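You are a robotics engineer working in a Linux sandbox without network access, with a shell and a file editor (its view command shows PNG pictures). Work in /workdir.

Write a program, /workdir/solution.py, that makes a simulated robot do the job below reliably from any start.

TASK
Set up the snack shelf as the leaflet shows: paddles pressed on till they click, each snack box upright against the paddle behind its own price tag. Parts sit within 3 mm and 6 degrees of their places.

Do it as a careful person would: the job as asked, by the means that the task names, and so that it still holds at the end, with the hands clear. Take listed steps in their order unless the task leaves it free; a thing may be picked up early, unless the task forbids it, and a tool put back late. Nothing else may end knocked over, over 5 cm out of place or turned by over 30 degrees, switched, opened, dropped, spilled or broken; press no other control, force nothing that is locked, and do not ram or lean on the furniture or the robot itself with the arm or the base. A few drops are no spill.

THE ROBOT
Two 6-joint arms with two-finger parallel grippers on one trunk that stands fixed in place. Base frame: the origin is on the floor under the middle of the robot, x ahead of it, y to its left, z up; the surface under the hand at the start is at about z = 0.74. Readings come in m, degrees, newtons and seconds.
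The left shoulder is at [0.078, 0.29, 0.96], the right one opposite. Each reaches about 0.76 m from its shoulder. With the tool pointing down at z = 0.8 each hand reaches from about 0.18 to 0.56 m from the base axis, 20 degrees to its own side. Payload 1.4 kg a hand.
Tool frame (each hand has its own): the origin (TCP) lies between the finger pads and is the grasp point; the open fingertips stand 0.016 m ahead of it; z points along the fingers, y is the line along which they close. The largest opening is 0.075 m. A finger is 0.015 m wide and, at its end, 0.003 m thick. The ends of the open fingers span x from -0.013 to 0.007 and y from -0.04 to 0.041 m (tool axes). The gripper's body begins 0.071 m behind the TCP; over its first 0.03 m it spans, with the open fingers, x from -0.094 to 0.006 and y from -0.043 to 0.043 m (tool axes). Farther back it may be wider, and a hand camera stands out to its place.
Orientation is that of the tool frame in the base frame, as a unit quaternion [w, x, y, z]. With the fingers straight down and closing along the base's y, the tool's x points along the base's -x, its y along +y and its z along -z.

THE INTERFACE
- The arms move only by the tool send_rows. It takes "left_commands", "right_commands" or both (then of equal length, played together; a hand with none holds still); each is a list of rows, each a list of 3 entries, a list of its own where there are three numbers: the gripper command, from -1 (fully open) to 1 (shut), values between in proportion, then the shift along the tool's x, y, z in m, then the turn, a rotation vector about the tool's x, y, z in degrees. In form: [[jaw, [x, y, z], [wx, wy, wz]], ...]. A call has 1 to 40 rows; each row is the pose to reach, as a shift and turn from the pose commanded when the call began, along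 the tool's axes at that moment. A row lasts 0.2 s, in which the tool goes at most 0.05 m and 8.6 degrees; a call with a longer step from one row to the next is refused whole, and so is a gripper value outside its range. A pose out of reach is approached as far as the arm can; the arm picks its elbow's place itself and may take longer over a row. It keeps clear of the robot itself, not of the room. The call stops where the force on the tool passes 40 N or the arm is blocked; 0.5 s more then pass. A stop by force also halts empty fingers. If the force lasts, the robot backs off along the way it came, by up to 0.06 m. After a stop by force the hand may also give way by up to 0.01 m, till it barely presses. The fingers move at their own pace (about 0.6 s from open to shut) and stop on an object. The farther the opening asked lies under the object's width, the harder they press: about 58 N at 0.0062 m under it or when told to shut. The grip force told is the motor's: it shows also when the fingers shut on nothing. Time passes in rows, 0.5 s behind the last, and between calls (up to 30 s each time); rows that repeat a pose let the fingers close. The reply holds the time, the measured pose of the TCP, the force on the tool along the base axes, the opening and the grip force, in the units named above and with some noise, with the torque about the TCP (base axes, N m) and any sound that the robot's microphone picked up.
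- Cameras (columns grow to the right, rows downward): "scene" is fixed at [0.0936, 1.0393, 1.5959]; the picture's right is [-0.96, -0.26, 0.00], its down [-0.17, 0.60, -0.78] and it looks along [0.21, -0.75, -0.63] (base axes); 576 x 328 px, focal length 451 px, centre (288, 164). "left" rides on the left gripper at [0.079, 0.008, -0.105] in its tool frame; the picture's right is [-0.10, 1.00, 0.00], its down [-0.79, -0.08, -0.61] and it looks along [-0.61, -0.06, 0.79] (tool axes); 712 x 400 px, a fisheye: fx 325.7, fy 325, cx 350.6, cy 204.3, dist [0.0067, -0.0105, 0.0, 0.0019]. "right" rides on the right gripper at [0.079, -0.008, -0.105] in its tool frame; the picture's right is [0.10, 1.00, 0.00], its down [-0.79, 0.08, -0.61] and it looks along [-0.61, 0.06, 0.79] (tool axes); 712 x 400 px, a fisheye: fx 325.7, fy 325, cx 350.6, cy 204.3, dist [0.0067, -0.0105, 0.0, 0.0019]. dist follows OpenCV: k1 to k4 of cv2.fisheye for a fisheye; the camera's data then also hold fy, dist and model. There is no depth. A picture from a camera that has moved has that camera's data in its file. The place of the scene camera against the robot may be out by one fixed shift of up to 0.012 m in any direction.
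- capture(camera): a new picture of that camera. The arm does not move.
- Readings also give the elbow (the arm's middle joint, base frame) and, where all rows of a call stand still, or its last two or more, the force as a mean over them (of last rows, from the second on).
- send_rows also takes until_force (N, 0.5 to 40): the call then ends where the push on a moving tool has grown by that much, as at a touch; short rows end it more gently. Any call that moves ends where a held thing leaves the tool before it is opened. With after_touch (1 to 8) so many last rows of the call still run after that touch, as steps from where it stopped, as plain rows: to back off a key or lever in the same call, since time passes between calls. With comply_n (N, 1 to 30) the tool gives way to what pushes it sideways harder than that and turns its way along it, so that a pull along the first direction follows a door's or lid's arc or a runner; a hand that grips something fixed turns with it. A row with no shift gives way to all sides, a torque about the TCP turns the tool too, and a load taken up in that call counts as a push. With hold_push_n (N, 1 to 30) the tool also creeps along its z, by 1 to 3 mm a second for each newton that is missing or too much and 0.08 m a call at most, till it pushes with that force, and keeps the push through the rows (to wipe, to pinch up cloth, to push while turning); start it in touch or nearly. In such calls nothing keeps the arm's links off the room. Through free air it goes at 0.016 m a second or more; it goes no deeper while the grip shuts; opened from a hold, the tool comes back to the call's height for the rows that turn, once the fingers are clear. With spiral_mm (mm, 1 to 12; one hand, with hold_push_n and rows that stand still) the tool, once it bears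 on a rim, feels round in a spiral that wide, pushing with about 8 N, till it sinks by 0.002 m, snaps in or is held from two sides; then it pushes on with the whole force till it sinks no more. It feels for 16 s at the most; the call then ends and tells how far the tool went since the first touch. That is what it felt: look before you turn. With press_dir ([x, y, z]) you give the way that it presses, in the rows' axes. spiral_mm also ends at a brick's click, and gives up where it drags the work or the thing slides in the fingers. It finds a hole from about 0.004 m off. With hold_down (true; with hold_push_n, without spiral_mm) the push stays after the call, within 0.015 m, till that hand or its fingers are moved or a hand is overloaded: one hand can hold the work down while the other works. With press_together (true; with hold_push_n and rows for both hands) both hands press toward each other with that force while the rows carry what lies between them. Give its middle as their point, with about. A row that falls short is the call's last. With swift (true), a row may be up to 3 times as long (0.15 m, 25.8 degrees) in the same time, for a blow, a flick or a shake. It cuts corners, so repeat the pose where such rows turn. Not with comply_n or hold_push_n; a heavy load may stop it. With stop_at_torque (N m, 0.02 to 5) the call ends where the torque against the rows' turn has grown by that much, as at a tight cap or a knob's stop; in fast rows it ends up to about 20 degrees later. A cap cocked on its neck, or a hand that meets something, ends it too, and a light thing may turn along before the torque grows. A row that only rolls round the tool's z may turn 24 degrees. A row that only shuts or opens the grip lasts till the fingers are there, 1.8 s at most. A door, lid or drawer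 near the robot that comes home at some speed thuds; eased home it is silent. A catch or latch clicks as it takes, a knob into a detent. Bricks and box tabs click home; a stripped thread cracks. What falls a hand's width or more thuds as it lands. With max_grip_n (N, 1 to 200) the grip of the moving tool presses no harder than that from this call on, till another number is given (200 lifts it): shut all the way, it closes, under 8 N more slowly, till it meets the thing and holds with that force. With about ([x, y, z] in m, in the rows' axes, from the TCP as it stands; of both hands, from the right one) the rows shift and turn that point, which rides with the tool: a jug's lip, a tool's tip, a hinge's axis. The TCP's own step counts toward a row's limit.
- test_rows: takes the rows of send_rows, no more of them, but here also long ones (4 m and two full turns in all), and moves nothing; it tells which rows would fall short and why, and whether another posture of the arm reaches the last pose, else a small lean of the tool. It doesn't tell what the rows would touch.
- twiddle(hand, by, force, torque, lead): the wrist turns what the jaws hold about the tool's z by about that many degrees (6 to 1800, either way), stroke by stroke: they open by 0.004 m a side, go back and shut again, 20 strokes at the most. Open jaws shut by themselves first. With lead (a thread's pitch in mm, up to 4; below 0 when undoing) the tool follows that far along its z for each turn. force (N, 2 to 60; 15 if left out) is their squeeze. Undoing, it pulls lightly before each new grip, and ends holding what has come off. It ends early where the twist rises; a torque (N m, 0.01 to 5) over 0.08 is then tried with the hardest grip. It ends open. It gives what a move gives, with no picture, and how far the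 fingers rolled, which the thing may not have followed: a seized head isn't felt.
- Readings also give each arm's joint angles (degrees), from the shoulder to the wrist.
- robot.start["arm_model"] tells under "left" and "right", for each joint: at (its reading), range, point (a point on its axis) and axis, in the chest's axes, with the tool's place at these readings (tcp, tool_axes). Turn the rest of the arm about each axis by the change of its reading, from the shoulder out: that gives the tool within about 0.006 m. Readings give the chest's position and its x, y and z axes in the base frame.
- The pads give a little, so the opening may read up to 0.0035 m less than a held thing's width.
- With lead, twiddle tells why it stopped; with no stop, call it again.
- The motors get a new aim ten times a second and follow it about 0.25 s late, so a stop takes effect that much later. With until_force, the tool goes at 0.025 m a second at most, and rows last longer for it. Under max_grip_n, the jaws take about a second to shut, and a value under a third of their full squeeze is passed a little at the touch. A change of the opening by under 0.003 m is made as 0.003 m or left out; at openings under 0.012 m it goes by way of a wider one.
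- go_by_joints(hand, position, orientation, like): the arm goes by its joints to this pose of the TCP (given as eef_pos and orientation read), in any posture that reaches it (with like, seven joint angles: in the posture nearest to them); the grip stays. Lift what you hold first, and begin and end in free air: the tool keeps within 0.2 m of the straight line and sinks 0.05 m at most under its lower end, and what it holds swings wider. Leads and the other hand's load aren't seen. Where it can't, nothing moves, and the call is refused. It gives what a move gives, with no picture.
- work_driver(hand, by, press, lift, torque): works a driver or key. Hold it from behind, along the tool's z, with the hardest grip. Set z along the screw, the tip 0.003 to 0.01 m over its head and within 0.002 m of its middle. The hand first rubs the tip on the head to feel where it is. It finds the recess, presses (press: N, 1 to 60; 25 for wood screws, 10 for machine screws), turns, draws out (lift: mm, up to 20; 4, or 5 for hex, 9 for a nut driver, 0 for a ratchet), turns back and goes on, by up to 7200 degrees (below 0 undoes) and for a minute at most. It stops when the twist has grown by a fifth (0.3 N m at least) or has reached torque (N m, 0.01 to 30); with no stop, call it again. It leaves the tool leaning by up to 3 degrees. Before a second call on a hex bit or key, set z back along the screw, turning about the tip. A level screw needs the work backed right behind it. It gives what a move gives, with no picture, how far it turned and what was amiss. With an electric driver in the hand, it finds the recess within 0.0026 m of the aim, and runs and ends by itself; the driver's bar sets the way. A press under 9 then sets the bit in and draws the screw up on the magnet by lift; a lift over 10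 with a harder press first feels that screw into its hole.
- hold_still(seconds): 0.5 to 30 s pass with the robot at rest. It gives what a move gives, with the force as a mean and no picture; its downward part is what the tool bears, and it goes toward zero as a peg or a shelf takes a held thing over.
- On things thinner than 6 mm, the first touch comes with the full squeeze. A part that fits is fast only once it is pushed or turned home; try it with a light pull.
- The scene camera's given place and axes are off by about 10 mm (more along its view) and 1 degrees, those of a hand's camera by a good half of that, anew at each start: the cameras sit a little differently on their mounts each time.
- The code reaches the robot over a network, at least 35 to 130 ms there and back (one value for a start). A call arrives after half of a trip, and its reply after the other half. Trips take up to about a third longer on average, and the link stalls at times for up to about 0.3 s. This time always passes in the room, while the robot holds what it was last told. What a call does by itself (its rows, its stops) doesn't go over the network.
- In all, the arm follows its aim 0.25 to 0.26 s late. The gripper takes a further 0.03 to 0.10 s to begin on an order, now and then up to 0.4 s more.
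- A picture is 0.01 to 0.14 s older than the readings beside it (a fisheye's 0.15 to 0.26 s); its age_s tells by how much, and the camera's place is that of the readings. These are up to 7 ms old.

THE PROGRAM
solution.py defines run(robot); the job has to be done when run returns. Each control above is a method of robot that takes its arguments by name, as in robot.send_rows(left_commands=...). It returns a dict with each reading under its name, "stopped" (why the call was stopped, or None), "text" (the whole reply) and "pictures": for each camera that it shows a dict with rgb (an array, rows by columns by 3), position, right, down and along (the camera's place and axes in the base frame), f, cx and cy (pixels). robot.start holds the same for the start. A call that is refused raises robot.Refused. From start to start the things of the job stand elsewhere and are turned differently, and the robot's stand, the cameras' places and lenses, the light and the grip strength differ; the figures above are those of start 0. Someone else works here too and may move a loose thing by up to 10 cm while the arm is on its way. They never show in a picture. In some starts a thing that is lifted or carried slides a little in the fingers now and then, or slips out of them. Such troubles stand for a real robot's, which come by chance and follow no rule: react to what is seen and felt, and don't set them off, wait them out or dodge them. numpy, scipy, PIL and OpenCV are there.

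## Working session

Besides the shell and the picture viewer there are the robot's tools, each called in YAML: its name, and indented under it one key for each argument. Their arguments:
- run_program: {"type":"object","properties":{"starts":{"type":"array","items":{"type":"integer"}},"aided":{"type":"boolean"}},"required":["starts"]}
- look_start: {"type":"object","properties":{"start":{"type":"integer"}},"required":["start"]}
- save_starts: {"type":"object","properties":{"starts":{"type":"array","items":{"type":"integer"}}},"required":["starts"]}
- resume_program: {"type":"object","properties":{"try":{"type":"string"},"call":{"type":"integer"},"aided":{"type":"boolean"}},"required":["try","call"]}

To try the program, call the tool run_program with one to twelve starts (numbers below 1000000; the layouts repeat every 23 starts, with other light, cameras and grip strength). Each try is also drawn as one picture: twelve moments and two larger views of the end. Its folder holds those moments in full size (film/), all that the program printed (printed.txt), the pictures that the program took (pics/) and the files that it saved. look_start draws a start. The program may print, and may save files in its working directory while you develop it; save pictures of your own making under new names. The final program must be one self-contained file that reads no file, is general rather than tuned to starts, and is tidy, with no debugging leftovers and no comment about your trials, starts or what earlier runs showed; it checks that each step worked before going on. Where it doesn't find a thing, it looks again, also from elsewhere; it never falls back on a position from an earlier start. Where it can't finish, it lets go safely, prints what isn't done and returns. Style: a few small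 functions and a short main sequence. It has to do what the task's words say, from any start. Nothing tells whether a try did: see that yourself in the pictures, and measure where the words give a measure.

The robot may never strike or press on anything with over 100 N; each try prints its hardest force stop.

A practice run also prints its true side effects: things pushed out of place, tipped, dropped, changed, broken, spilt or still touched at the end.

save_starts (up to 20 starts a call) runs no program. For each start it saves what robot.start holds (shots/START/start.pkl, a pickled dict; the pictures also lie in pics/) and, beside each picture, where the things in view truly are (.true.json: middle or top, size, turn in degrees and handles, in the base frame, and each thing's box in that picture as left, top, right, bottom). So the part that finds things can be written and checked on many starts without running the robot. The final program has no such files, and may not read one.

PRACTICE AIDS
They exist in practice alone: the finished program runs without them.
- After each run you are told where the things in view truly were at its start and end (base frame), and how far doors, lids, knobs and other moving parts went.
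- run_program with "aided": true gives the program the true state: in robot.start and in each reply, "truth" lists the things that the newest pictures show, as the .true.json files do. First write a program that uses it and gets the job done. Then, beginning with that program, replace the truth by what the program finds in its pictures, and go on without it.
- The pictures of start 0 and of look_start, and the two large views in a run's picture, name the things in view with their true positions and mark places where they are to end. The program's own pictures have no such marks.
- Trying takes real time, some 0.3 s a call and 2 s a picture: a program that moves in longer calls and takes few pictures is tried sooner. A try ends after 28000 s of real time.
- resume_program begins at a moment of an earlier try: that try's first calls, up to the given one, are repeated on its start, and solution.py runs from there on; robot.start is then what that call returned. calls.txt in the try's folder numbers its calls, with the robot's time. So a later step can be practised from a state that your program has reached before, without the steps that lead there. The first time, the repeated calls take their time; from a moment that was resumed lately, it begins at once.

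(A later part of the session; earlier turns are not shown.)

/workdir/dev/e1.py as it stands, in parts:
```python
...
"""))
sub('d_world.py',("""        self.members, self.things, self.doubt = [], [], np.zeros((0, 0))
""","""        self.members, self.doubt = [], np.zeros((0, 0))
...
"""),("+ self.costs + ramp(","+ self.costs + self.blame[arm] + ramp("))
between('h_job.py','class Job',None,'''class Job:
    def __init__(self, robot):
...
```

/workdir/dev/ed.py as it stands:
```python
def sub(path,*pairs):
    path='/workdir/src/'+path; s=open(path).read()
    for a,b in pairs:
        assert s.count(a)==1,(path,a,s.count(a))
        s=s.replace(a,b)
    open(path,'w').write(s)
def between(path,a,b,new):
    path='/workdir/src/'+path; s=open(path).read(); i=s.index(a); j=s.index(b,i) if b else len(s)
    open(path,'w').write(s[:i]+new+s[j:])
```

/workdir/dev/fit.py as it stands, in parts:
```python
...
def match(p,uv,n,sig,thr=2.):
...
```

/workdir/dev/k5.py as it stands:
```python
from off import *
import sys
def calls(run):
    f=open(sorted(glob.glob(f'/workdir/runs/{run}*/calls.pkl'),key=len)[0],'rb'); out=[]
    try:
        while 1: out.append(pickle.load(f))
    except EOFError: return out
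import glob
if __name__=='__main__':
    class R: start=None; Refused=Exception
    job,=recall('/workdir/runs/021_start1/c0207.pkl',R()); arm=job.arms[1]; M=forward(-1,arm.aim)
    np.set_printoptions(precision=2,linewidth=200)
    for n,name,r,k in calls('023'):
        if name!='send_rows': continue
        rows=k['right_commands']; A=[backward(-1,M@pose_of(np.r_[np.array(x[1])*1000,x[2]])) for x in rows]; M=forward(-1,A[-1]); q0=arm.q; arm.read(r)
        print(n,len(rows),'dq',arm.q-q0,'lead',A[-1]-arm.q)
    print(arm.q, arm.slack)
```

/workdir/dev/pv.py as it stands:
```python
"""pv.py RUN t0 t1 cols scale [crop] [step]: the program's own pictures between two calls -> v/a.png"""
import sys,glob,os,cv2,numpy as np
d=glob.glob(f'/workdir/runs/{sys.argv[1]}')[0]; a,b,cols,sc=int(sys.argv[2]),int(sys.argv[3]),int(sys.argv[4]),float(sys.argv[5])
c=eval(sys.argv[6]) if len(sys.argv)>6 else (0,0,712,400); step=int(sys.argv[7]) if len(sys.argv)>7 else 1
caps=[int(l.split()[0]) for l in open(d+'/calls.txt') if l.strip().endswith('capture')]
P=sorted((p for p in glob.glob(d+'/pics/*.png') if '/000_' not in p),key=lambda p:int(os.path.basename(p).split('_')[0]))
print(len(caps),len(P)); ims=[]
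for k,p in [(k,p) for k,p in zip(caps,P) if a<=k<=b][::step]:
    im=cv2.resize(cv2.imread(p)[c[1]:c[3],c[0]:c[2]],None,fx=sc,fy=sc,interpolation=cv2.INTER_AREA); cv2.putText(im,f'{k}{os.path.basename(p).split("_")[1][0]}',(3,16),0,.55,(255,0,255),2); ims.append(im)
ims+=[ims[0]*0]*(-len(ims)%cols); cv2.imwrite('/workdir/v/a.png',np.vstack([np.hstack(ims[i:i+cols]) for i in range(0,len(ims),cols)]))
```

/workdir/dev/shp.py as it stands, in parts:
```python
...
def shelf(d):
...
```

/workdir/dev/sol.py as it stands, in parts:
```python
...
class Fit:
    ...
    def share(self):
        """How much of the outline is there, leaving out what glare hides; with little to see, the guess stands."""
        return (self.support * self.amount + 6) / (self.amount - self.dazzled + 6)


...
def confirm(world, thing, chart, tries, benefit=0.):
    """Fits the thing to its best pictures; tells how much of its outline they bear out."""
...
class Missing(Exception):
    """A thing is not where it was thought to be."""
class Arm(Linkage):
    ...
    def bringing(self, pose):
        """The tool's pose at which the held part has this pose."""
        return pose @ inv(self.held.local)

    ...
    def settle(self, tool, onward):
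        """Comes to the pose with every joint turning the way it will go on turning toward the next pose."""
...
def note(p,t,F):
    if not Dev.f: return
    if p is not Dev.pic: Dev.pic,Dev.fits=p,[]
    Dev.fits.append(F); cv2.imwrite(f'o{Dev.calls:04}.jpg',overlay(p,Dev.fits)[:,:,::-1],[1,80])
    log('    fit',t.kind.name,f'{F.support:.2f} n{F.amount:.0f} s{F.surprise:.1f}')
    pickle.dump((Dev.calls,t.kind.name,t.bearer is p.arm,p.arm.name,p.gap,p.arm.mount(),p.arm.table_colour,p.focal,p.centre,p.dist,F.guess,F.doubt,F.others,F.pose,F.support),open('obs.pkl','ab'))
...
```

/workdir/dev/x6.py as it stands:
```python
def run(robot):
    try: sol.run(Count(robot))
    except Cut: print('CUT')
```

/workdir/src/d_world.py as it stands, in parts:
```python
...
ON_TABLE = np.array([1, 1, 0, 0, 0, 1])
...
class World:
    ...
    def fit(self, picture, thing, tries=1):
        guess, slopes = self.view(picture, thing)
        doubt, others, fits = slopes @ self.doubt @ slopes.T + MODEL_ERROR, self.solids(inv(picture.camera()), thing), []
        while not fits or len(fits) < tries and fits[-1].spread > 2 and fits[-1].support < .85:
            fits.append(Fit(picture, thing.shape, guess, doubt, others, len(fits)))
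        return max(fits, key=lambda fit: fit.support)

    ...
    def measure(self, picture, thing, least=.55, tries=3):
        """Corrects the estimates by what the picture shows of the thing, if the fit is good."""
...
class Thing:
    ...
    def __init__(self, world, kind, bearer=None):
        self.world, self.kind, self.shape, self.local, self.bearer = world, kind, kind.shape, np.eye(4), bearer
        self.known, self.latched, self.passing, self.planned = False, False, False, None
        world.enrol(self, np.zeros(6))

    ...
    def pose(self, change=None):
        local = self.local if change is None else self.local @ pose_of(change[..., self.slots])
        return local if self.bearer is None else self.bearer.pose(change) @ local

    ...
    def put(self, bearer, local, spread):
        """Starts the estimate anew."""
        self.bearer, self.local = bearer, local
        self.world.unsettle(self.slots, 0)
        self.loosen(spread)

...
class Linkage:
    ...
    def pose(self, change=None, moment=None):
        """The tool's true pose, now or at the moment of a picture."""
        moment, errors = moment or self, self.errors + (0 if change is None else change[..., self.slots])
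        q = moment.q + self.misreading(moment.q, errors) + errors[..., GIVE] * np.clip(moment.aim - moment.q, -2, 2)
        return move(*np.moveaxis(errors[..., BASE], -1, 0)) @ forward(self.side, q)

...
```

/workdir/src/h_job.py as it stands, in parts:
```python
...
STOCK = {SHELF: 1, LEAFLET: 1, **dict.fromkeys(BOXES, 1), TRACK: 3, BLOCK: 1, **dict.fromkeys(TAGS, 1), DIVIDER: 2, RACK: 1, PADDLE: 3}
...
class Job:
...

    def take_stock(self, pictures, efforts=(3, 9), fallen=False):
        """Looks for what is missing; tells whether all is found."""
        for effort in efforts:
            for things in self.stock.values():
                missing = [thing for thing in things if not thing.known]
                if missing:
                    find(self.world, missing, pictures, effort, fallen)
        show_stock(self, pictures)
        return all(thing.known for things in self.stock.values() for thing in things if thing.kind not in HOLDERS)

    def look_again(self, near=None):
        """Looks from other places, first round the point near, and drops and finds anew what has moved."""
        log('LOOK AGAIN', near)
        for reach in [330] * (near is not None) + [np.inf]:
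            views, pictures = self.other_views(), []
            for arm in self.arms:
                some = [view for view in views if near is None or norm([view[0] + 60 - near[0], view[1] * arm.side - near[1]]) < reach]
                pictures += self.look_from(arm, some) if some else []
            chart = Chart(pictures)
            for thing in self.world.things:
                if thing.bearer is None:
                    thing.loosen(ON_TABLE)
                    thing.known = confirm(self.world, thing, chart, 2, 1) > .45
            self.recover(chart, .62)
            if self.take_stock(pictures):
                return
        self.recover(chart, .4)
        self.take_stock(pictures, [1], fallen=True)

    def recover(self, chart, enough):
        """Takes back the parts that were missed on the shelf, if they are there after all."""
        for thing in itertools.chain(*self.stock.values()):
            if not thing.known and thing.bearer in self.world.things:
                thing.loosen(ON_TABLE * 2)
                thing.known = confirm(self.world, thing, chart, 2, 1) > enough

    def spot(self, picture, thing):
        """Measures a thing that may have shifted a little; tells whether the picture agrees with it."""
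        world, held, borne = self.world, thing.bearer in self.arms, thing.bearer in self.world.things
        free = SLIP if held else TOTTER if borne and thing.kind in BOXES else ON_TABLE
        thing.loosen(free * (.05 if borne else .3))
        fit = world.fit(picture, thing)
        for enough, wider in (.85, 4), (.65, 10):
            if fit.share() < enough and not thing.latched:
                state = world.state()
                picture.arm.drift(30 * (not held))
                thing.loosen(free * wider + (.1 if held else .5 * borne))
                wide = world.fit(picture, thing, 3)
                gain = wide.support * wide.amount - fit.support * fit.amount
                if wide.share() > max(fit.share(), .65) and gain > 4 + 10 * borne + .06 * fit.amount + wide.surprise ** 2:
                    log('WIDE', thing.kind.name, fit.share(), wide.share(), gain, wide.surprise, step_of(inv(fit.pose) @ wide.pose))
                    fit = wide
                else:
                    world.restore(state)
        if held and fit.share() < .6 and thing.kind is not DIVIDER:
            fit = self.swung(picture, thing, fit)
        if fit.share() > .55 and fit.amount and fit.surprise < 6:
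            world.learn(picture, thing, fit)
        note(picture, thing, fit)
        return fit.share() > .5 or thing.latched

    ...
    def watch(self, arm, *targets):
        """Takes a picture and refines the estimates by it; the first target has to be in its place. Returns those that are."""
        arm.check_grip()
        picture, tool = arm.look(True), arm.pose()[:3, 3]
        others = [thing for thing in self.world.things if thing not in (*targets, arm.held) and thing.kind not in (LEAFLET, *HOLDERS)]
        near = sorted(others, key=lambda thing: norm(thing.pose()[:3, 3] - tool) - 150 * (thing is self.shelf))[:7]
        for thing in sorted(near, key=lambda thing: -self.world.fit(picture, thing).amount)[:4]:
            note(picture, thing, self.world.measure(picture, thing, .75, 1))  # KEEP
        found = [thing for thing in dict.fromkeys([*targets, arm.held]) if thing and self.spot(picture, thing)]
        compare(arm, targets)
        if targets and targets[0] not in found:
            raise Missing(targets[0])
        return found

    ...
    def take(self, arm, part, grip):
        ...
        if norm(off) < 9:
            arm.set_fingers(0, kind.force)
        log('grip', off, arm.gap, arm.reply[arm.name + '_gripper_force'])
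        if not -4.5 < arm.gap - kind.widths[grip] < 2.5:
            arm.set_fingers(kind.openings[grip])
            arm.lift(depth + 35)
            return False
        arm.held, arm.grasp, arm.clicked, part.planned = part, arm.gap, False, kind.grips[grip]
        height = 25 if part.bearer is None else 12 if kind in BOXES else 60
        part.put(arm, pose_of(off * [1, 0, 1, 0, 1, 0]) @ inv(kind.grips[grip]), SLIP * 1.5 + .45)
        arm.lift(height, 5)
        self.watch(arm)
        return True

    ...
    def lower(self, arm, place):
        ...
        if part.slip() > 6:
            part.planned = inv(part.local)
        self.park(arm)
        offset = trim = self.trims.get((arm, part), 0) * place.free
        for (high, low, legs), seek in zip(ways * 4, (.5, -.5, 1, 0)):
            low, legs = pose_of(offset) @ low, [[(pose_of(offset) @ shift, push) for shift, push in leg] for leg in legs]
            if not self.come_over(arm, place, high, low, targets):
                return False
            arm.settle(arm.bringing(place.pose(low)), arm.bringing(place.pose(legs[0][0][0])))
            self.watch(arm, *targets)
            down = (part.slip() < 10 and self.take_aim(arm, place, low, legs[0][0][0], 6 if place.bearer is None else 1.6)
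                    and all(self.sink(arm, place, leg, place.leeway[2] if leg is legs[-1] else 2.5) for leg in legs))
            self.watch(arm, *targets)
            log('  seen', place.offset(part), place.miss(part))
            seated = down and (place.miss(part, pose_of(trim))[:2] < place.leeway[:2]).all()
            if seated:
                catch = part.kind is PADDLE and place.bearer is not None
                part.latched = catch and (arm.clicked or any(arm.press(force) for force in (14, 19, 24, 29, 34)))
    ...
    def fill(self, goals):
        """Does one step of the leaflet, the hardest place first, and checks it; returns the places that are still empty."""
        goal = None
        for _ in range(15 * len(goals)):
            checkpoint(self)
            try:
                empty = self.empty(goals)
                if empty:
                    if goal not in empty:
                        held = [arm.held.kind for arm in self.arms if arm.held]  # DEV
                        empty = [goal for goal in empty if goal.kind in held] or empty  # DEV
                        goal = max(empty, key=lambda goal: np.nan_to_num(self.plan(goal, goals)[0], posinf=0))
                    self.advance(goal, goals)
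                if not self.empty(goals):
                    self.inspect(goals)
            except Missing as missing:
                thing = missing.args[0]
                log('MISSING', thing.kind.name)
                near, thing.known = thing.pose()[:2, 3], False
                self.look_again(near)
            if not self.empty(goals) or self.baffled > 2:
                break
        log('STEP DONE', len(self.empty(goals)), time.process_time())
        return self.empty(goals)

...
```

View /workdir/v/a.png

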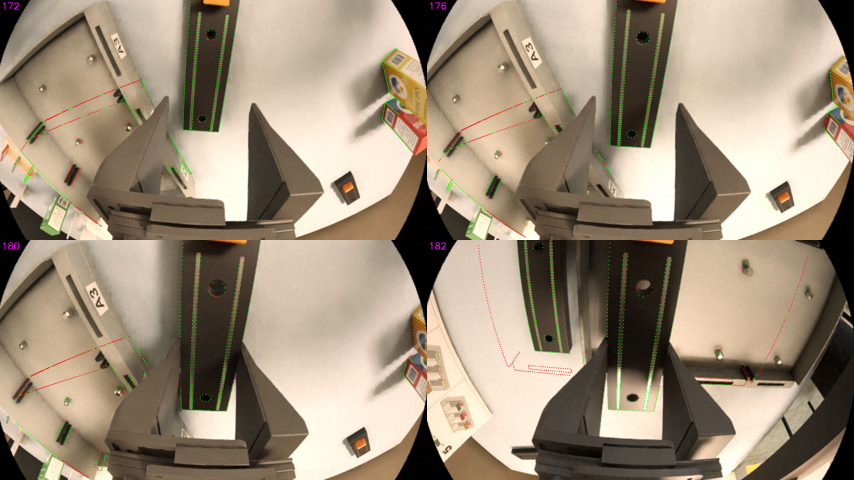

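```bash
cd /workdir; grep -E "shelf|PLAN|LOOK|released" runs/042_start80/log.txt | grep -v '^\[[0-9]*\]     [a-z]* *[a-z]* *\[' | awk '{n=substr($1,2)+0; if(n<=170) print}' | sed 's/  */ /g' | cut -c1-130; cat > /tmp/t.py <<'EOF'
from k5 import *
last=None
for c in calls('042_start80'):
    for t in c[2].get('truth') or []:
        if t['name']=='spare snack shelf':
            p=np.round(np.array(t['centre'])*1000)
            if last is None or norm(p-last)>1.5: print(c[0],c[1],p,t['yaw']); last=p
EOF
dev/py /tmp/t.py
```

```text
[43] STOCK shelf [ 438.3 -118.5 -0. ] 172 [105. 74.]
[43] LOOK AGAIN None
[85] STOCK shelf [ 438.2 -116.5 -0. ] 172 [105. 74.]
[85] PLAN track 10.5 left 42 to [360. 40. 0.]
[88] fit shelf 0.41 n69 s0.5
[90] fit shelf 0.00 n0 s0.0
[94] fit shelf 0.00 n0 s0.0
[94] PLAN track 10.3 left False to [320. 40. 0.]
[96] fit shelf 0.92 n353 s2.7
[98] fit shelf 0.85 n289 s1.9
[100] fit shelf 0.73 n275 s1.2
[104] fit shelf 0.99 n337 s1.6
[104] released [1. 0.9 0.2 0.1 0. 0.3]
[104] PLAN track 2.5 right 42 to [ 526.2 -136.1 12. ]
[107] fit shelf 0.29 n342 s2.0
[109] fit shelf 0.22 n296 s1.0
[111] fit shelf 0.23 n302 s1.5
[115] fit shelf 0.25 n325 s2.3
[115] PLAN track 2.3 right False to [ 526. -136. 12.]
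[117] WIDE shelf 0.24 0.7 97.74 5.67 [ 0.1 23.7 -0.2 0.2 0.2 -0.6]
[117] fit shelf 0.69 n217 s5.7
[120] fit shelf 0.65 n322 s4.6
[124] fit shelf 0.61 n302 s1.6
[128] fit shelf 0.59 n390 s3.6
[128] released [-2.4 1.1 -1. 1.5 -0. -0.3]
[128] PLAN track 8.8 right 42 to [ 430.7 -148.1 12.4]
[130] fit shelf 0.34 n143 s3.3
[132] fit shelf 0.34 n176 s1.5
[134] fit shelf 0.43 n164 s1.7
[137] PLAN track 9.7 right 42 to [ 430.5 -148.1 12.3]
[139] fit shelf 0.33 n196 s2.0
[141] fit shelf 0.36 n228 s3.1
[143] fit shelf 0.35 n220 s2.3
[145] fit shelf 0.41 n233 s2.0
[148] PLAN track 10.0 left 42 to [320. 40. 0.]
[151] fit shelf 0.17 n268 s2.4
[153] fit shelf 0.40 n286 s0.9
[157] fit shelf 0.28 n260 s2.0
[157] PLAN track 9.2 left False to [320. 40. 0.]
[159] fit shelf 0.44 n296 s1.9
[163] fit shelf 0.43 n284 s3.0
[165] fit shelf 0.49 n280 s3.0
[169] fit shelf 0.53 n384 s2.1
[169] released [-0.8 -1.5 0.1 0.5 -0. -0. ]
[169] PLAN track 1.3 right 42 to [ 429.4 -147.6 12.2]
1 go_by_joints [ 462. -104.  775.] 173.0
106 send_rows [ 365. -120.  775.] 174.0
```

```bash
cd /workdir; ./lg 042_start104 262 306 "CHECKP|STOCK|ERR|fit [^d]" | cut -c1-170
```

```text
[262] moved [ 0.9 -2.3 0.5 -1. -5.4 1.4] [-1. 1. -1. 1. -1. -1.] 49.07 [-13.6, -3.9, -6.4]
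[263] fit divider 0.31 n25 s0.1
[263] fit divider 0.06 n25 s0.2
[263] INSPECT [ 0.2 -0.3 0.1] [0.1 0.1 0.3] [-0.1 -0.1 0.3]
[264] moved [-0.8 -2.4 1.2 0. -2.7 -4.6] [-1. -1. 1. 1. -1. -1.] 70.26 [9.5, 4.6, 3.0]
[265] fit divider 0.60 n66 s3.5
[265] INSPECT [0.2 0. 0.3] [0.1 0.2 0.3] [-0.1 -0.2 0.3]
[265] STEP DONE 0 102.23
[265] PLAN divider 28.0 right 3 to [ 454.4 -137.7 12.6]
[266] moved [ 0.6 -1.9 1.9 -2.2 -2.6 -1.9] [-1. 1. 1. -1. -1. -1.] 73.64 [-0.6, 0.5, 3.0]
[267] fit divider 0.96 n88 s2.9
[267] fit divider 0.96 n95 s2.2
[268] moved [-1.6 -0.1 -5.1 2. 0.7 -2.6] [ 1. 1. 1. -1. 1. 1.] 77.19 [1.7, -0.2, 3.4]
[269] fit divider 0.99 n78 s1.5
[269] fit divider 0.95 n99 s1.2
[269] hover miss [-1.9 -1.7 -1.6 0. -0.3 0. ]
[270] moved [ 0.6 -3. 1.9 -2. 2.4 -0.6] [ 1. 1. 1. -1. 1. 1.] 77.18 [0.5, -0.5, 3.7]
[271] fit divider 0.97 n78 s1.2
[271] fit divider 0.81 n100 s1.2
[271] hover miss [-0.4 -0.5 -1.3 0.2 -0.3 -0.2]
[272] moved [-0.1 0.5 1.6 -0.8 1.8 0.3] [ 1. 1. 1. -1. 1. 1.] 79.7 [1.9, -1.1, 2.2]
[273] grip [-0.7 0.5 -0.8 -0.2 -0.1 -0. ] 2.1 53.5
[274] moved [ 0.3 8.7 -2. 2.3 0.8 0.8] [ 1. -1. -1. 1. 1. 1.] 77.79 [-0.9, -0.2, -4.0]
[275] fit divider 0.97 n100 s0.9
[275] fit divider 0.67 n55 s1.1
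[275] PLAN divider 28.1 right False to [ 454.7 -139.3 12.6]
[276] moved [ 1.1 0.8 1.3 -2.3 2.3 1.3] [ 1. 1. 1. -1. -1. 1.] 76.13 [-0.3, -0.6, 3.8]
[277] WIDE shelf 0.78 0.9 31.64 1.85 [ 1.8 -1.7 -2.4 0. 0.4 -0.3]
[277] fit divider 1.00 n54 s1.7
[278] moved [-0.8 -1.4 1.9 0.2 2.7 -0.9] [ 1. 1. 1. -1. 1. 1.] 74.69 [0.7, -0.5, 3.2]
[278] above [-1. -1.6 -0. -0.3 0.1 0. ]
[279] moved [-1.9 1.2 -3. 3.2 1.2 0.5] [ 1. 1. 1. -1. 1. 1.] 79.44 [0.1, -0.8, 2.5]
[280] WIDE shelf 0.72 0.86 39.85 1.33 [ 1.9 -1.5 -1.6 0. 0.1 -0. ]
[280] fit divider 1.00 n54 s0.9
[281] moved [-8.8 -9.3 -2.7 6.1 0. -3. ] [ 1. 1. 1. -1. 1. 1.] 81.26 [4.3, -3.3, 8.4]
[281] sunk 0 [-0.6 -6.5 33.8 2.9 -0. -0.5] 4.31
[283] moved [ 1.7 0.9 2.1 -4.3 7.2 5.4] [ 1. 1. 1. -1. 1. 1.] 81.25 [-0.3, 0.3, 2.6]
[283] sunk 1 [-1.9 -1.3 23.7 2.2 0.5 -0.3] -4.65
[284] moved [-1.9 -8.8 -6. 13.4 13.8 4.1] [ 1. 1. 1. -1. -1. 1.] 82.44 [1.8, -1.0, 7.1]
[284] sunk 0 [-2.1 -0.7 22.4 2.3 0.4 -0.4] 5.85
[286] moved [ 0.8 -0.8 1.3 -1.8 8. 3.2] [ 1. 1. 1. -1. -1. 1.] 82.44 [2.3, -1.2, 2.1]
[286] sunk 1 [-2.3 3.5 14. 2.8 0.4 -0. ] -3.36
[287] moved [-1.8 -6.5 -1.2 4. -8.7 -1.8] [ 1. 1. 1. -1. 1. 1.] 83.68 [0.0, -0.2, 5.4]
[287] sunk 0 [-2.4 3.3 1.5 0.8 0.4 0.1] 2.61
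[288] WIDE shelf 0.75 0.85 26.66 1.25 [-0.2 0.3 0. -0.2 -0.1 0.2]
[288] fit divider 1.00 n54 s0.4
[288] seen [ 0.3 1.5 0.3 1.4 0.5 -0.1] [0.5 1.6 2.3]
[291] moved [-1. 2.8 4.4 -2.6 -1. -1.3] [ 0. -1. -1. 1. 0. 0.] 79.03 [-1.2, 0.0, -4.8]
[292] fit divider 1.00 n111 s0.9
[292] released [-0.2 -0. 0. 0. 0.2 -0.1]
[292] PLAN divider 13.2 left 3 to [ 541.9 -115.6 12.2]
[293] moved [ 2.1 -4.1 0.2 0.5 6.5 3.9] [-1. -1. 1. 1. 0. -1.] 107.22 [6.4, -3.0, 2.3]
[294] moved [ 0.4 -5.3 4.9 6.1 -0.7 -1.8] [ 1. 1. -1. -1. -1. 1.] 93.89 [-7.6, 6.9, 0.6]
[295] fit divider 0.97 n35 s1.1
[296] moved [-1.4 -1.3 -2.6 1.9 0.3 1.3] [ 1. 1. 1. -1. 1. 1.] 96.37 [1.6, 1.2, 4.2]
[297] fit divider 0.88 n20 s0.2
[297] hover miss [-0.5 1.9 -1.4 -0.2 0. -0.1]
[298] moved [ 0.9 -2.1 -2.6 2.6 2.5 -0.4] [ 1. 1. 1. -1. 1. 1.] 96.26 [1.2, 0.5, 3.8]
[299] fit divider 0.84 n20 s0.4
[299] hover miss [-2.5 0.6 -0.8 -0.2 -0.1 0.2]
[300] moved [ 2.2 -2.6 -1.7 -1.2 2.8 0.2] [ 1. 1. 1. -1. 1. 1.] 97.44 [1.0, -0.5, 3.8]
[301] grip [ 4.6 0.1 0.1 0.2 0.4 -0.3] 1.9 54.2
[302] text stopped in row 23 (left hand): the held thing left the tool; the commanded pose is now the measured one
[305] MISSING divider
[305] LOOK AGAIN [ 453.1 -137.4]
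[306] moved [-3. 4.6 1.2 -2.4 -2.5 -0.1] [ 1. -1. -1. 1. 1. 1.] 73.29 [-0.6, 1.7, -5.1]
```

```bash
cd /workdir; cat > /tmp/t.py <<'EOF'
from k5 import *
seen=[]
for c in calls('042_start104'):
    T=[(np.round(np.array(t['centre'])*1000),t['yaw'],t['tilt']) for t in c[2].get('truth') or [] if t['name']=='lane divider']
    for p,y,ti in T:
        if c[0]>295 and all(norm(p-q)>6 for q in seen[-3:]): print(c[0],c[1],p,y,ti); seen.append(p)
EOF
dev/py /tmp/t.py; dev/py pv.py 042_start104 297 312 3 0.5
```

```text
296 send_rows [ 463. -139.  783.] -166.0 0
296 send_rows [ 461. -342.  775.] -87.0 0
377 send_rows [ 459. -342.  795.] -87.0 1
379 send_rows [ 466. -152.  859.] -165.0 3
380 capture [ 463. -139.  783.] -166.0 0
381 send_rows [ 472. -156.  857.] -166.0 3
382 send_rows [ 467. -146.  822.] -166.0 3
385 send_rows [ 470. -144.  809.] -167.0 2
386 send_rows [ 464. -139.  783.] -166.0 0
388 send_rows [ 472. -138.  805.] -166.0 3
389 send_rows [ 470. -138.  799.] -166.0 3
390 send_rows [ 472. -138.  783.] -166.0 1
391 capture [ 463. -139.  783.] -166.0 2
392 send_rows [ 470. -139.  853.] -166.0 1
393 send_rows [ 467. -157.  855.] -166.0 2
395 send_rows [ 468. -147.  845.] -166.0 2
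396 capture [ 464. -139.  783.] -166.0 2
401 send_rows [ 471. -141.  839.] -167.0 2
402 send_rows [ 467. -138.  820.] -167.0 2
404 send_rows [ 465. -139.  849.] -167.0 1
405 send_rows [ 464. -139.  783.] -166.0 0
405 send_rows [ 472. -155.  850.] -167.0 4
407 send_rows [ 469. -149.  821.] -168.0 5
410 send_rows [ 470. -148.  807.] -168.0 5
411 send_rows [ 464. -139.  783.] -166.0 0
412 send_rows [ 474. -142.  804.] -168.0 5
415 send_rows [ 468. -141.  852.] -168.0 4
416 send_rows [ 469. -155.  853.] -167.0 5
417 capture [ 464. -139.  783.] -166.0 0
418 send_rows [ 467. -147.  822.] -167.0 5
420 send_rows [ 468. -145.  807.] -167.0 6
422 send_rows [ 470. -138.  805.] -168.0 6
423 send_rows [ 463. -139.  783.] -166.0 2
424 send_rows [ 472. -138.  792.] -167.0 8
426 send_rows [ 469. -139.  851.] -167.0 7
427 send_rows [ 467. -153.  852.] -167.0 6
428 capture [ 464. -139.  783.] -166.0 0
429 send_rows [ 469. -137.  817.] -167.0 9
434 send_rows [ 469. -139.  808.] -168.0 9
437 send_rows [ 471. -138.  795.] -168.0 10
438 send_rows [ 463. -139.  783.] -166.0 1
441 send_rows [ 469. -136.  851.] -168.0 9
442 send_rows [ 471. -156.  852.] -168.0 10
444 send_rows [ 469. -147.  818.] -168.0 12
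445 capture [ 463. -139.  783.] -166.0 2
447 send_rows [ 467. -146.  844.] -169.0 12
450 send_rows [ 465. -170.  838.] 12.0 22
452 send_rows [ 466. -178.  835.] 12.0 22
453 send_rows [ 464. -139.  783.] -166.0 2
453 send_rows [ 466. -173.  818.] 11.0 15
458 send_rows [ 465. -168.  807.] 12.0 7
462 send_rows [ 460. -166.  824.] 12.0 7
463 send_rows [ 463. -139.  783.] -166.0 0
463 send_rows [281. -78. 778.] 12.0 8
464 send_rows [281. -77. 771.] 11.0 9
465 send_rows [287. -76. 770.] 11.0 21
466 go_by_joints [ 463. -139.  783.] -166.0 0
468 send_rows [310. -72. 741.] -5.0 90
220 220
```

View /workdir/v/a.png

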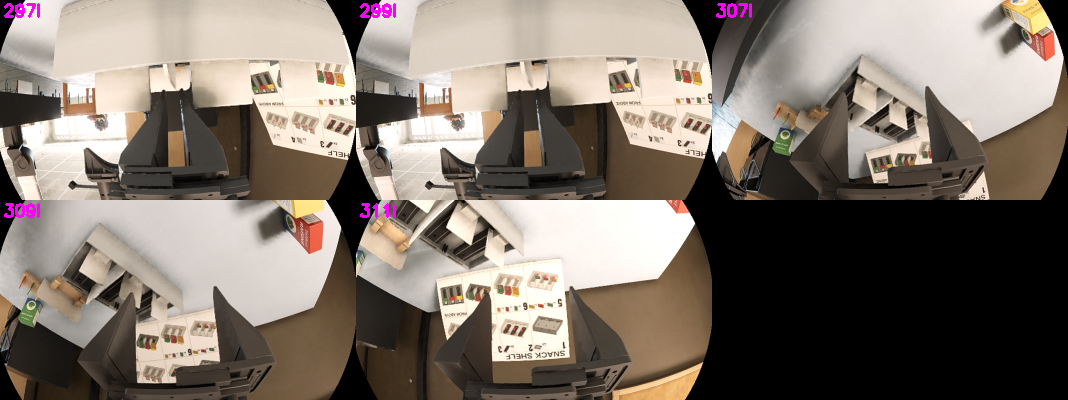

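```bash
cd /workdir; cat > /tmp/t.py <<'EOF'
import glob,re,numpy as np
for d in sorted(glob.glob('/workdir/runs/03[3-6]_*')+glob.glob('/workdir/runs/04[02]_*')):
    F=[];W=[];M=[]
    for l in open(d+'/log.txt'):
        m=re.match(r'\[(\d+)\] +(.*)',l)
        if not m: continue
        n,t=int(m[1]),m[2]
        f=re.match(r'fit shelf ([\d.]+) n(\d+)',t)
        if f and int(f[2])>150: F.append((n,float(f[1])))
        w=re.match(r'WIDE shelf (\S+) (\S+) \S+ (\S+) \[(.*)\]',t)
        if w:
            s=np.linalg.norm([float(x) for x in w[4].split()][:3])
            if s>7: W.append(f'{n}:{w[1]}>{w[2]}/{s:.0f}')
        if t.startswith('MISSING shelf'): M.append(n)
    s=np.array([f[1] for f in F]); run=np.convolve(s,np.ones(4)/4,'valid')
    print(d[-11:],len(s),'med %.2f'%np.median(s),'<.35:',[n for n,x in F if x<.35][:6],'<.55: %d'%(s<.55).sum(),'min4 %.2f'%run.min(),' '.join(W),M or '')
EOF
python3 /tmp/t.py
```

```text
033_start27 71 med 0.94 <.35: [] <.55: 0 min4 0.83  
033_start31 78 med 0.88 <.35: [] <.55: 0 min4 0.77  
033_start33 85 med 0.89 <.35: [] <.55: 0 min4 0.72  
033_start37 73 med 0.90 <.35: [] <.55: 0 min4 0.81  
033_start39 67 med 0.80 <.35: [] <.55: 1 min4 0.59  [341]
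033_start40 69 med 0.90 <.35: [] <.55: 0 min4 0.81  
033_start42 85 med 0.92 <.35: [] <.55: 0 min4 0.67  
034_start43 59 med 0.89 <.35: [] <.55: 0 min4 0.81  
034_start44 84 med 0.87 <.35: [] <.55: 0 min4 0.71  
034_start45 64 med 0.90 <.35: [] <.55: 0 min4 0.80  
034_start55 102 med 0.86 <.35: [] <.55: 0 min4 0.72  
034_start57 139 med 0.91 <.35: [] <.55: 0 min4 0.81  [625]
034_start58 131 med 0.95 <.35: [] <.55: 0 min4 0.79  
034_start64 67 med 0.87 <.35: [] <.55: 0 min4 0.64  
035_start32 121 med 0.91 <.35: [] <.55: 0 min4 0.66  
035_start34 106 med 0.86 <.35: [] <.55: 0 min4 0.65 569:0.38>0.71/12 573:0.57>0.77/12 
035_start41 67 med 0.83 <.35: [] <.55: 0 min4 0.66  
035_start44 95 med 0.87 <.35: [] <.55: 0 min4 0.71  
035_start45 77 med 0.91 <.35: [] <.55: 0 min4 0.81  
035_start58 88 med 0.90 <.35: [] <.55: 0 min4 0.79  
035_start64 94 med 0.87 <.35: [] <.55: 0 min4 0.63  
036_start46 45 med 0.92 <.35: [] <.55: 0 min4 0.85  
036_start47 79 med 0.90 <.35: [] <.55: 0 min4 0.83  
036_start49 74 med 0.89 <.35: [] <.55: 0 min4 0.84  
036_start51 109 med 0.81 <.35: [] <.55: 0 min4 0.63  
036_start52 79 med 0.92 <.35: [] <.55: 0 min4 0.74  
036_start53 106 med 0.93 <.35: [] <.55: 0 min4 0.81  
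036_start61 81 med 0.91 <.35: [] <.55: 0 min4 0.80  
040_start74 189 med 0.83 <.35: [] <.55: 0 min4 0.67  
040_start80 95 med 0.89 <.35: [] <.55: 0 min4 0.77  
42_start101 90 med 0.88 <.35: [] <.55: 0 min4 0.75  
42_start103 79 med 0.89 <.35: [] <.55: 2 min4 0.64  
42_start104 81 med 0.87 <.35: [] <.55: 0 min4 0.80  
042_start74 86 med 0.84 <.35: [] <.55: 0 min4 0.68  
042_start80 48 med 0.63 <.35: [107, 109, 111, 115, 132, 139] <.55: 21 min4 0.25 117:0.24>0.7/24 [182]
042_start97 85 med 0.90 <.35: [] <.55: 0 min4 0.80  
```

```bash
cd /workdir; cat > /tmp/e.py <<'EOF'
from ed import *
sub('d_world.py',
("self.known, self.latched, self.passing, self.planned = False, False, False, None","self.known, self.latched, self.passing, self.planned, self.beneath = False, False, False, None, None"))
sub('h_job.py',
("""                    thing.known = confirm(self.world, thing, chart, 2, 1) > .45
            self.recover(chart, .62)
""","""                    thing.known = confirm(self.world, thing, chart, 2, 1) > (.72 if thing is self.shelf else .45)
            self.take_stock(pictures, [3], [SHELF])
            self.recover(chart, .62)
"""),
("""        self.recover(chart, .4)
        self.take_stock(pictures, [1], fallen=True)
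""","""        self.shelf.known = self.shelf.known or confirm(self.world, self.shelf, chart, 2) > .55
        self.recover(chart, .4)
        self.take_stock(pictures, [1], fallen=True)
"""),
("""    def take_stock(self, pictures, efforts=(3, 9), fallen=False):
""","""    def take_stock(self, pictures, efforts=(3, 9), kinds=STOCK, fallen=False):
"""),
("""            for things in self.stock.values():
                missing = [thing for thing in things if not thing.known]
""","""            for kind in kinds:
                missing = [thing for thing in self.stock[kind] if not thing.known]
"""),
("""                if wide.share() > max(fit.share(), .65) and gain > 4 + 10 * borne + .06 * fit.amount + wide.surprise ** 2:
""","""                least = .8 if thing is self.shelf and wider > 4 else .65  # shifted by a lane, the shelf looks much the same
                if wide.share() > max(fit.share(), least) and gain > 4 + 10 * borne + .06 * fit.amount + wide.surprise ** 2:
"""),
("""            note(picture, thing, self.world.measure(picture, thing, .75, 1))  # KEEP
""","""            fit = self.world.measure(picture, thing, .75, 1)
            note(picture, thing, fit)
            if thing is self.shelf and fit.amount > 150 and fit.share() < .5:
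                raise Missing(thing)
"""),
("""        height = 25 if part.bearer is None else 12 if kind in BOXES else 60
""","""        height, part.beneath = 25 if part.bearer is None else 12 if kind in BOXES else 60, (part.bearer, part.local)
"""),
("""            arm.settle(arm.bringing(place.pose(low)), arm.bringing(place.pose(legs[0][0][0])))
""","""            part.beneath = place.bearer, place.local @ place.turn
            arm.settle(arm.bringing(place.pose(low)), arm.bringing(place.pose(legs[0][0][0])))
"""),
("""                near, thing.known = thing.pose()[:2, 3], False
""","""                near, thing.known = thing.pose()[:2, 3], False
                if thing.bearer in self.arms:
                    thing.put(*thing.beneath, ON_TABLE + .5)
"""),
)
EOF
dev/py /tmp/e.py; grep -n "Missing" src/*.py
```

```text
src/f_arm.py:55:class Missing(Exception):
src/f_arm.py:117:                raise Missing(part)
src/h_job.py:192:                raise Missing(thing)
src/h_job.py:196:            raise Missing(targets[0])
src/h_job.py:215:                raise Missing(part)
src/h_job.py:233:                raise Missing(part)
src/h_job.py:350:            with contextlib.suppress(Missing):
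src/h_job.py:410:            except Missing as missing:
```

```bash
cd /workdir; cat > /tmp/e.py <<'EOF'
from ed import *
sub('h_job.py',
("""        self.recover(chart, .4)
        self.take_stock(pictures, [1], fallen=True)
""","""        self.take_stock(pictures, [1], fallen=True)
        self.recover(chart, .4)
"""))
EOF
dev/py /tmp/e.py; ./lg 042_start101 460 729 "CHECKP|STOCK|ERR|fit |moved|EVENT" | cut -c1-130 | head -130
```

```text
[462] true red box [ 0 -12 -1 -2 0]
[462] released [ 0.4 -0.1 0.3 -0.1 0. -0.2]
[462] PLAN green box 5.3 right 36 to [579.6 -73.4 25.6]
[465] true green box [ -7 -11 -1 -2 0]
[467] WIDE green box 0.59 0.79 23.87 1.44 [-3.2 -0.2 -1.4 0.1 -0.2 -0.5]
[467] true green box [-10 -8 -1 -1 0]
[467] hover miss [ 2.8 -0.2 -3.2 -0.2 0.1 -0.4]
[469] true green box [-10 -7 -1 -1 0]
[469] hover miss [-1.1 -1.4 0.3 0. 0.1 -0. ]
[471] grip [ 0.5 0. 0.3 0. 0. -0. ] 35.5 7.8
[473] true green box [-12 -6 -1 -1 0] slip 1.2
[473] PLAN green box 3.9 right False to [579.6 -73.4 25.6]
[476] true green box [ -2 -15 0 -1 0] slip 1.1
[477] above [ 3.6 2.1 -2.8 0.2 -0.5 0. ]
[478] above [ 3.7 1. -0.7 -0.1 -0.6 -0.4]
[479] above [ 1.1 3.6 -0.1 0.3 -0.2 0.2]
[482] WIDE green box 0.71 0.89 15.89 0.97 [-2.1 -0.6 -0.7 -0.3 1.2 0. ]
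[482] true green box [ -4 -15 1 -1 -1] slip 1.9
[483] above [ 2.2 0.5 -0.7 0.1 -0.2 -0. ]
[484] above [ 4.2 0.4 -2.7 0.2 -0.7 0. ]
[485] above [ 1.5 0.5 -0.2 -0.1 -0.4 0. ]
[486] sunk 0 [-0.9 0.4 -0.2 3.3 0.3 -0.5] 1.12
[487] true green box [ -3 -15 0 -1 0] slip 1.9
[487] seen [-1.3 2.3 1.6 3.5 -0.1 -0.4] [1.4 2.5 2.8]
[491] true green box [ 0 -14 0 -1 0]
[491] released [-4.4 -0.2 -0.3 0.3 -0.3 -0.3]
[491] PLAN green box 5.4 right 36 to [578.5 -74.3 25.6]
[493] true green box [ 0 -14 0 -1 0]
[495] true green box [ 0 -14 0 -1 0]
[495] hover miss [ 3. -0.6 5.4 0.2 0.2 -0.2]
[497] true green box [ 0 -14 0 -1 0]
[497] hover miss [-1.6 2.4 -0.6 -0. -0.3 0.4]
[499] true green box [ 0 -14 1 -1 0]
[499] hover miss [-3.9 0.1 -2.6 -0.3 -0.6 0.3]
[501] true green box [ 0 -14 1 -1 0]
[501] hover miss [-3. 1. -3.5 -0.2 -0.4 0.1]
[503] grip [-1. -0.4 1.9 -0.2 -0.1 -0.2] 35.2 9.8
[505] true green box [ -2 -13 1 -2 0] slip 4.3
[505] PLAN green box 3.8 right False to [578. -74.4 25.6]
[507] true green box [ -3 -15 2 -1 0] slip 4.1
[508] sunk 0 [ 0. -0.1 0.8 3.3 0.5 -0.4] 2.27
[509] true green box [ -2 -14 1 -1 1] slip 4.1
[509] seen [ 0.2 -0.6 0.7 3.3 0.5 -0.3] [0.3 0.9 2. ]
[512] true green box [ -2 -14 1 -1 1] slip 4.1
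[513] above [ 1.7 1.8 -5. 0.1 -0.5 0.1]
[514] above [ 1.4 -0.2 -1.2 0.1 -0.5 -0.1]
[515] sunk 0 [ 1.2 -0.8 0.4 3.1 0.4 -0.3] 1.86
[516] true green box [ -3 -14 2 -1 0] slip 4.1
[516] seen [ 1.3 -0.7 0.4 3.1 0.4 -0.2] [1.3 0.8 1.6]
[520] true green box [ 0 -14 0 -2 0]
[520] released [-2. -0.3 -0.4 0.4 -0.3 0.3]
[520] PLAN green box 5.6 right 36 to [577.6 -74.5 25.6]
[522] true green box [ 1 -14 0 -2 0]
[524] true green box [ 1 -14 1 -2 0]
[524] hover miss [-0.2 -1.8 1.9 -0. -0.2 0.2]
[526] true green box [ 1 -14 1 -2 0]
[526] hover miss [-5. 2. -5.3 -0.2 -0.6 -0. ]
[528] true green box [ 0 -14 1 -2 0]
[528] hover miss [-2.9 -1. -0.6 -0.2 -0.6 0. ]
[530] grip [ 4.9 -1.9 4.7 0. 1. -0.2] 35.5 6.7
[532] true green box [ -3 -15 2 -1 0] slip 5.7
[532] PLAN green box 3.8 right False to [577.4 -74.2 25.6]
[534] true green box [ -2 -15 1 -1 0] slip 5.9
[535] above [-0.8 -0.4 3.9 0.2 0.2 -0. ]
[536] sunk 0 [ 1. 1.4 -0. 3.7 0.4 -0.3] 1.36
[537] true green box [ -2 -15 2 -1 -1] slip 5.8
[537] seen [ 0.8 1.9 0. 3.7 0.4 -0.2] [0.9 2. 1.4]
[540] true green box [ -2 -15 2 -1 -1] slip 5.9
[541] sunk 0 [ 1.7 1.4 0.5 3.8 0.2 -0.1] 1.75
[542] true green box [ -2 -15 2 -1 -1] slip 5.8
[542] seen [ 1.5 1.8 0.1 3.7 0.2 -0.1] [1.5 1.8 1.4]
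[546] true green box [ 1 -14 0 -2 0]
[546] released [-2. -0.2 -0.4 0.3 -0.2 0.6]
[546] PLAN green box 5.5 right 36 to [577.5 -74.5 25.6]
[548] true green box [ 1 -14 0 -2 0]
[550] true green box [ 1 -14 0 -2 0]
[550] hover miss [-6.3 0.6 -2.9 -0.5 -0.8 0.1]
[552] true green box [ 1 -14 1 -2 0]
[552] hover miss [-5.4 1.2 -6.6 0.1 -1. 0.3]
[554] true green box [ 1 -14 1 -2 0]
[554] hover miss [-3.9 0. -3.8 -0.6 -0.6 0.1]
[556] true green box [ 1 -14 1 -2 0]
[556] hover miss [-3.1 -0.1 -3.7 -0.1 -0.5 0.1]
[558] grip [ 2.2 -0.9 2.2 0. 0.6 -0.2] 38.7 11.6
[560] PLAN green box 9.7 left 66 to [577.4 -74.3 25.6]
[563] true green box [ 1 -15 0 -2 0]
[565] true green box [ 1 -14 0 -2 0]
[565] hover miss [-15.4 1.2 -3.8 -0.1 -1.1 1.4]
[567] true green box [ 1 -14 0 -2 0]
[567] hover miss [-14. 2.7 -4.4 -0.3 -1.1 1.6]
[569] true green box [ 1 -14 0 -2 0]
[569] hover miss [-12.5 1.4 -3.8 -0.1 -1. 1.5]
[571] true green box [ 1 -14 0 -2 0]
[571] hover miss [-12.1 2.1 -2.5 -0. -1. 1.4]
[573] grip [-0.7 1.6 0.9 0. 0.1 0.6] 64.6 10.9
[575] true green box [ 1 -11 0 -2 -1] slip 2.6
[575] PLAN green box 5.6 left False to [577.9 -74.9 25.6]
[577] true green box [ 1 -11 -2 -2 2] slip 4.1
[578] above [ 0.3 -0.9 -3.4 -0.4 -0.2 0.2]
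[579] sunk 0 [-1.9 -5.2 5.5 2.1 -0.5 -1. ] 7.33
[581] sunk 1 [ 7.5 3. 5.1 3.2 -1.5 0.5] 7.2
[582] WIDE green box 0.46 1.0 22.0 0.9 [ 0.1 4.9 -1.4 1.4 0.2 0. ]
[582] true green box [ 2 -10 -2 -2 0] slip 6.8
[582] seen [ 6.7 -1.7 2.8 1.4 -1.5 0.7] [7. 2.1 4.2]
[585] true green box [ 1 -11 -1 -2 -3] slip 6.6
[586] above [ 1.8 -0.2 -4.1 -0.3 -0.5 0.1]
[587] above [ 2.2 -0.6 -0.9 0.1 -0.3 -0.1]
[588] above [ 0.8 -0.1 -0.5 -0.1 -0.1 0.1]
[589] sunk 0 [-4.5 -1.8 2. 3.1 0.1 -0.8] 3.27
[590] true green box [ 1 -10 -1 -2 -3] slip 6.7
[590] seen [-4.4 -1.7 2.2 2.9 0.1 -0.8] [4.7 2.2 3.1]
[593] true green box [ -1 -10 -3 -1 -3] slip 6.6
[594] above [ 0.2 -0.9 -3. 0.1 -0.2 0.1]
[595] sunk 0 [-2.5 -2.4 2.9 2.8 0.1 -0.6] 4.3
[596] true green box [ 1 -9 -1 -2 -2] slip 6.7
[596] seen [-2.9 -1.8 2.2 2.6 0.2 -0.5] [3.1 2.2 3.2]
[599] true green box [ 1 -11 -2 -2 -3] slip 6.6
[600] above [ 1. -0.1 -2.2 -0.2 -0.2 -0.1]
[601] sunk 0 [-0.3 -1.3 1.8 3.4 -0. 0.1] 2.98
[602] true green box [ 1 -10 -1 -2 -3] slip 6.7
[602] seen [ 0.3 -1.1 2.2 3.4 -0. 0.2] [0.3 1.2 3.2]
[606] true green box [ 0 -13 0 -2 0]
[606] released [ 1.5 -0.2 -0.4 0.3 -0.1 0.9]
[606] PLAN yellow box 3.9 left 66 to [400.2 -94.7 25.8]
[608] true yellow box [ 11 -12 -1 -1 0]
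[610] true yellow box [ 10 -12 -1 -1 0]
[610] hover miss [-5.5 -1.8 -2.1 0.7 -1.4 -0.1]
[612] true yellow box [ 10 -12 -1 -1 0]
[612] hover miss [-4. -0.5 -0.6 0.4 -0.8 -0.1]
[614] true yellow box [ 10 -12 -1 -2 0]
```

```bash
cd /workdir; ./rs 042_start80 104 0 1 140; ls runs/042_start80/c0104.pkl; grep -n "^ *10[345] " runs/042_start80/calls.txt
```

```text
runs/042_start80/c0104.pkl
103:103 197.0 s send_rows
104:104 197.1 s capture
105:105 203.3 s send_rows
```

resume_program:
  try: "042_start80"
  call: 104
  aided: true

```text
start 80: the program ran to its end; ended at 476 s after 119 calls; force stops 0; side effects: none; picture: runs/043_start80/film.png
truly, at the start (base frame, m): spare snack shelf middle [0.462, -0.104, 0.775], turned 173.0 degrees; lane divider middle [0.597, -0.252, 0.775], turned -91.0 degrees; lane divider middle [0.597, -0.296, 0.775], turned -91.0 degrees; pusher track middle [0.584, 0.065, 0.755], turned 86.0 degrees; yellow price tag middle [0.371, -0.371, 0.761], turned -79.0 degrees; yellow oat bites box middle [0.435, 0.306, 0.787], turned 22.0 degrees; pusher track middle [0.356, 0.178, 0.755], turned 13.0 degrees; red price tag middle [0.3, -0.385, 0.761], turned -79.0 degrees; red raisins box middle [0.507, 0.328, 0.787], turned -90.0 degrees; pusher track middle [0.724, 0.248, 0.755], turned 111.0 degrees; green price tag middle [0.336, -0.378, 0.761], turned -79.0 degrees; green apple chips box middle [0.483, -0.397, 0.787], turned -78.0 degrees; pusher paddle middle [0.641, -0.453, 0.777], turned -111.0 degrees; pusher paddle middle [0.561, -0.42, 0.777], turned -62.0 degrees; pusher paddle middle [0.42, -0.528, 0.777], turned -92.0 degrees; tag block middle [0.336, -0.378, 0.747], turned -79.0 degrees
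truly, at the end (base frame, m): spare snack shelf middle [0.365, -0.12, 0.775], turned 174.0 degrees; lane divider middle [0.597, -0.252, 0.775], turned -91.0 degrees; lane divider middle [0.597, -0.296, 0.775], turned -91.0 degrees; pusher track middle [0.365, -0.125, 0.767], turned 174.0 degrees; yellow price tag middle [0.371, -0.371, 0.761], turned -79.0 degrees; yellow oat bites box middle [0.435, 0.306, 0.787], turned 22.0 degrees; pusher track middle [0.453, -0.136, 0.767], turned 174.0 degrees; red price tag middle [0.3, -0.385, 0.761], turned -79.0 degrees; red raisins box middle [0.507, 0.328, 0.787], turned -90.0 degrees; pusher track middle [0.275, -0.114, 0.767], turned 173.0 degrees; green price tag middle [0.336, -0.378, 0.761], turned -79.0 degrees; green apple chips box middle [0.483, -0.397, 0.787], turned -78.0 degrees; pusher paddle middle [0.641, -0.453, 0.777], turned -111.0 degrees; pusher paddle middle [0.561, -0.42, 0.777], turned -62.0 degrees; pusher paddle middle [0.42, -0.528, 0.777], turned -92.0 degrees; tag block middle [0.336, -0.378, 0.747], turned -79.0 degrees
```

```bash
cd /workdir; ./sm 043 | sed 's/<[0-9]* miss [^>]*>//g'; ./rs 042_start104 292 2 3 130
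```

```text
043_start80 | 104:trR42 !!107:MISSING shelf LOOK107 | 129:trR42h 137>s | 148:trR42h 156>s | 169:trL42(12)hh 180>s | 190:trR42 hhhh 205>s 
    
    end223
```

resume_program:
  try: "042_start104"
  call: 292
  aided: true

```text
start 104: the simulator could not run this start; take another
```

resume_program:
  try: "042_start104"
  call: 292
  aided: true

```text
start 104: the program ran to its end; ended at 969 s after 130 calls; force stops 0; side effects: none; picture: runs/045_start104/film.png
truly, at the start (base frame, m): spare snack shelf middle [0.508, -0.134, 0.775], turned 14.0 degrees; lane divider middle [0.458, -0.298, 0.775], turned -87.0 degrees; lane divider middle [0.461, -0.342, 0.775], turned -87.0 degrees; pusher track middle [0.573, 0.089, 0.755], turned -85.0 degrees; yellow price tag middle [0.399, -0.411, 0.761], turned -84.0 degrees; yellow oat bites box middle [0.412, 0.276, 0.787], turned -83.0 degrees; pusher track middle [0.557, 0.186, 0.755], turned -106.0 degrees; red price tag middle [0.327, -0.419, 0.761], turned -84.0 degrees; red raisins box middle [0.483, 0.299, 0.787], turned 8.0 degrees; pusher track middle [0.459, 0.418, 0.755], turned 76.0 degrees; green price tag middle [0.363, -0.415, 0.761], turned -84.0 degrees; green apple chips box middle [0.421, -0.524, 0.787], turned 41.0 degrees; pusher paddle middle [0.637, -0.388, 0.753], turned 14.0 degrees; pusher paddle middle [0.483, -0.43, 0.777], turned -105.0 degrees; pusher paddle middle [0.522, -0.505, 0.777], turned -77.0 degrees; tag block middle [0.363, -0.415, 0.747], turned -84.0 degrees
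truly, at the end (base frame, m): spare snack shelf middle [0.508, -0.134, 0.775], turned 14.0 degrees; lane divider middle [0.554, -0.129, 0.793], turned -165.0 degrees; lane divider middle [0.463, -0.139, 0.783], turned -166.0 degrees; pusher track middle [0.42, -0.151, 0.767], turned 14.0 degrees; yellow price tag middle [0.399, -0.411, 0.761], turned -84.0 degrees; yellow oat bites box middle [0.412, 0.276, 0.787], turned -83.0 degrees; pusher track middle [0.507, -0.129, 0.767], turned 13.0 degrees; red price tag middle [0.327, -0.419, 0.761], turned -84.0 degrees; red raisins box middle [0.483, 0.299, 0.787], turned 8.0 degrees; pusher track middle [0.594, -0.106, 0.767], turned 15.0 degrees; green price tag middle [0.363, -0.415, 0.761], turned -84.0 degrees; green apple chips box middle [0.421, -0.524, 0.787], turned 41.0 degrees; pusher paddle middle [0.405, -0.092, 0.804], turned 14.0 degrees; pusher paddle middle [0.493, -0.07, 0.804], turned 15.0 degrees; pusher paddle middle [0.579, -0.047, 0.804], turned 14.0 degrees; tag block middle [0.363, -0.415, 0.747], turned -84.0 degrees
```

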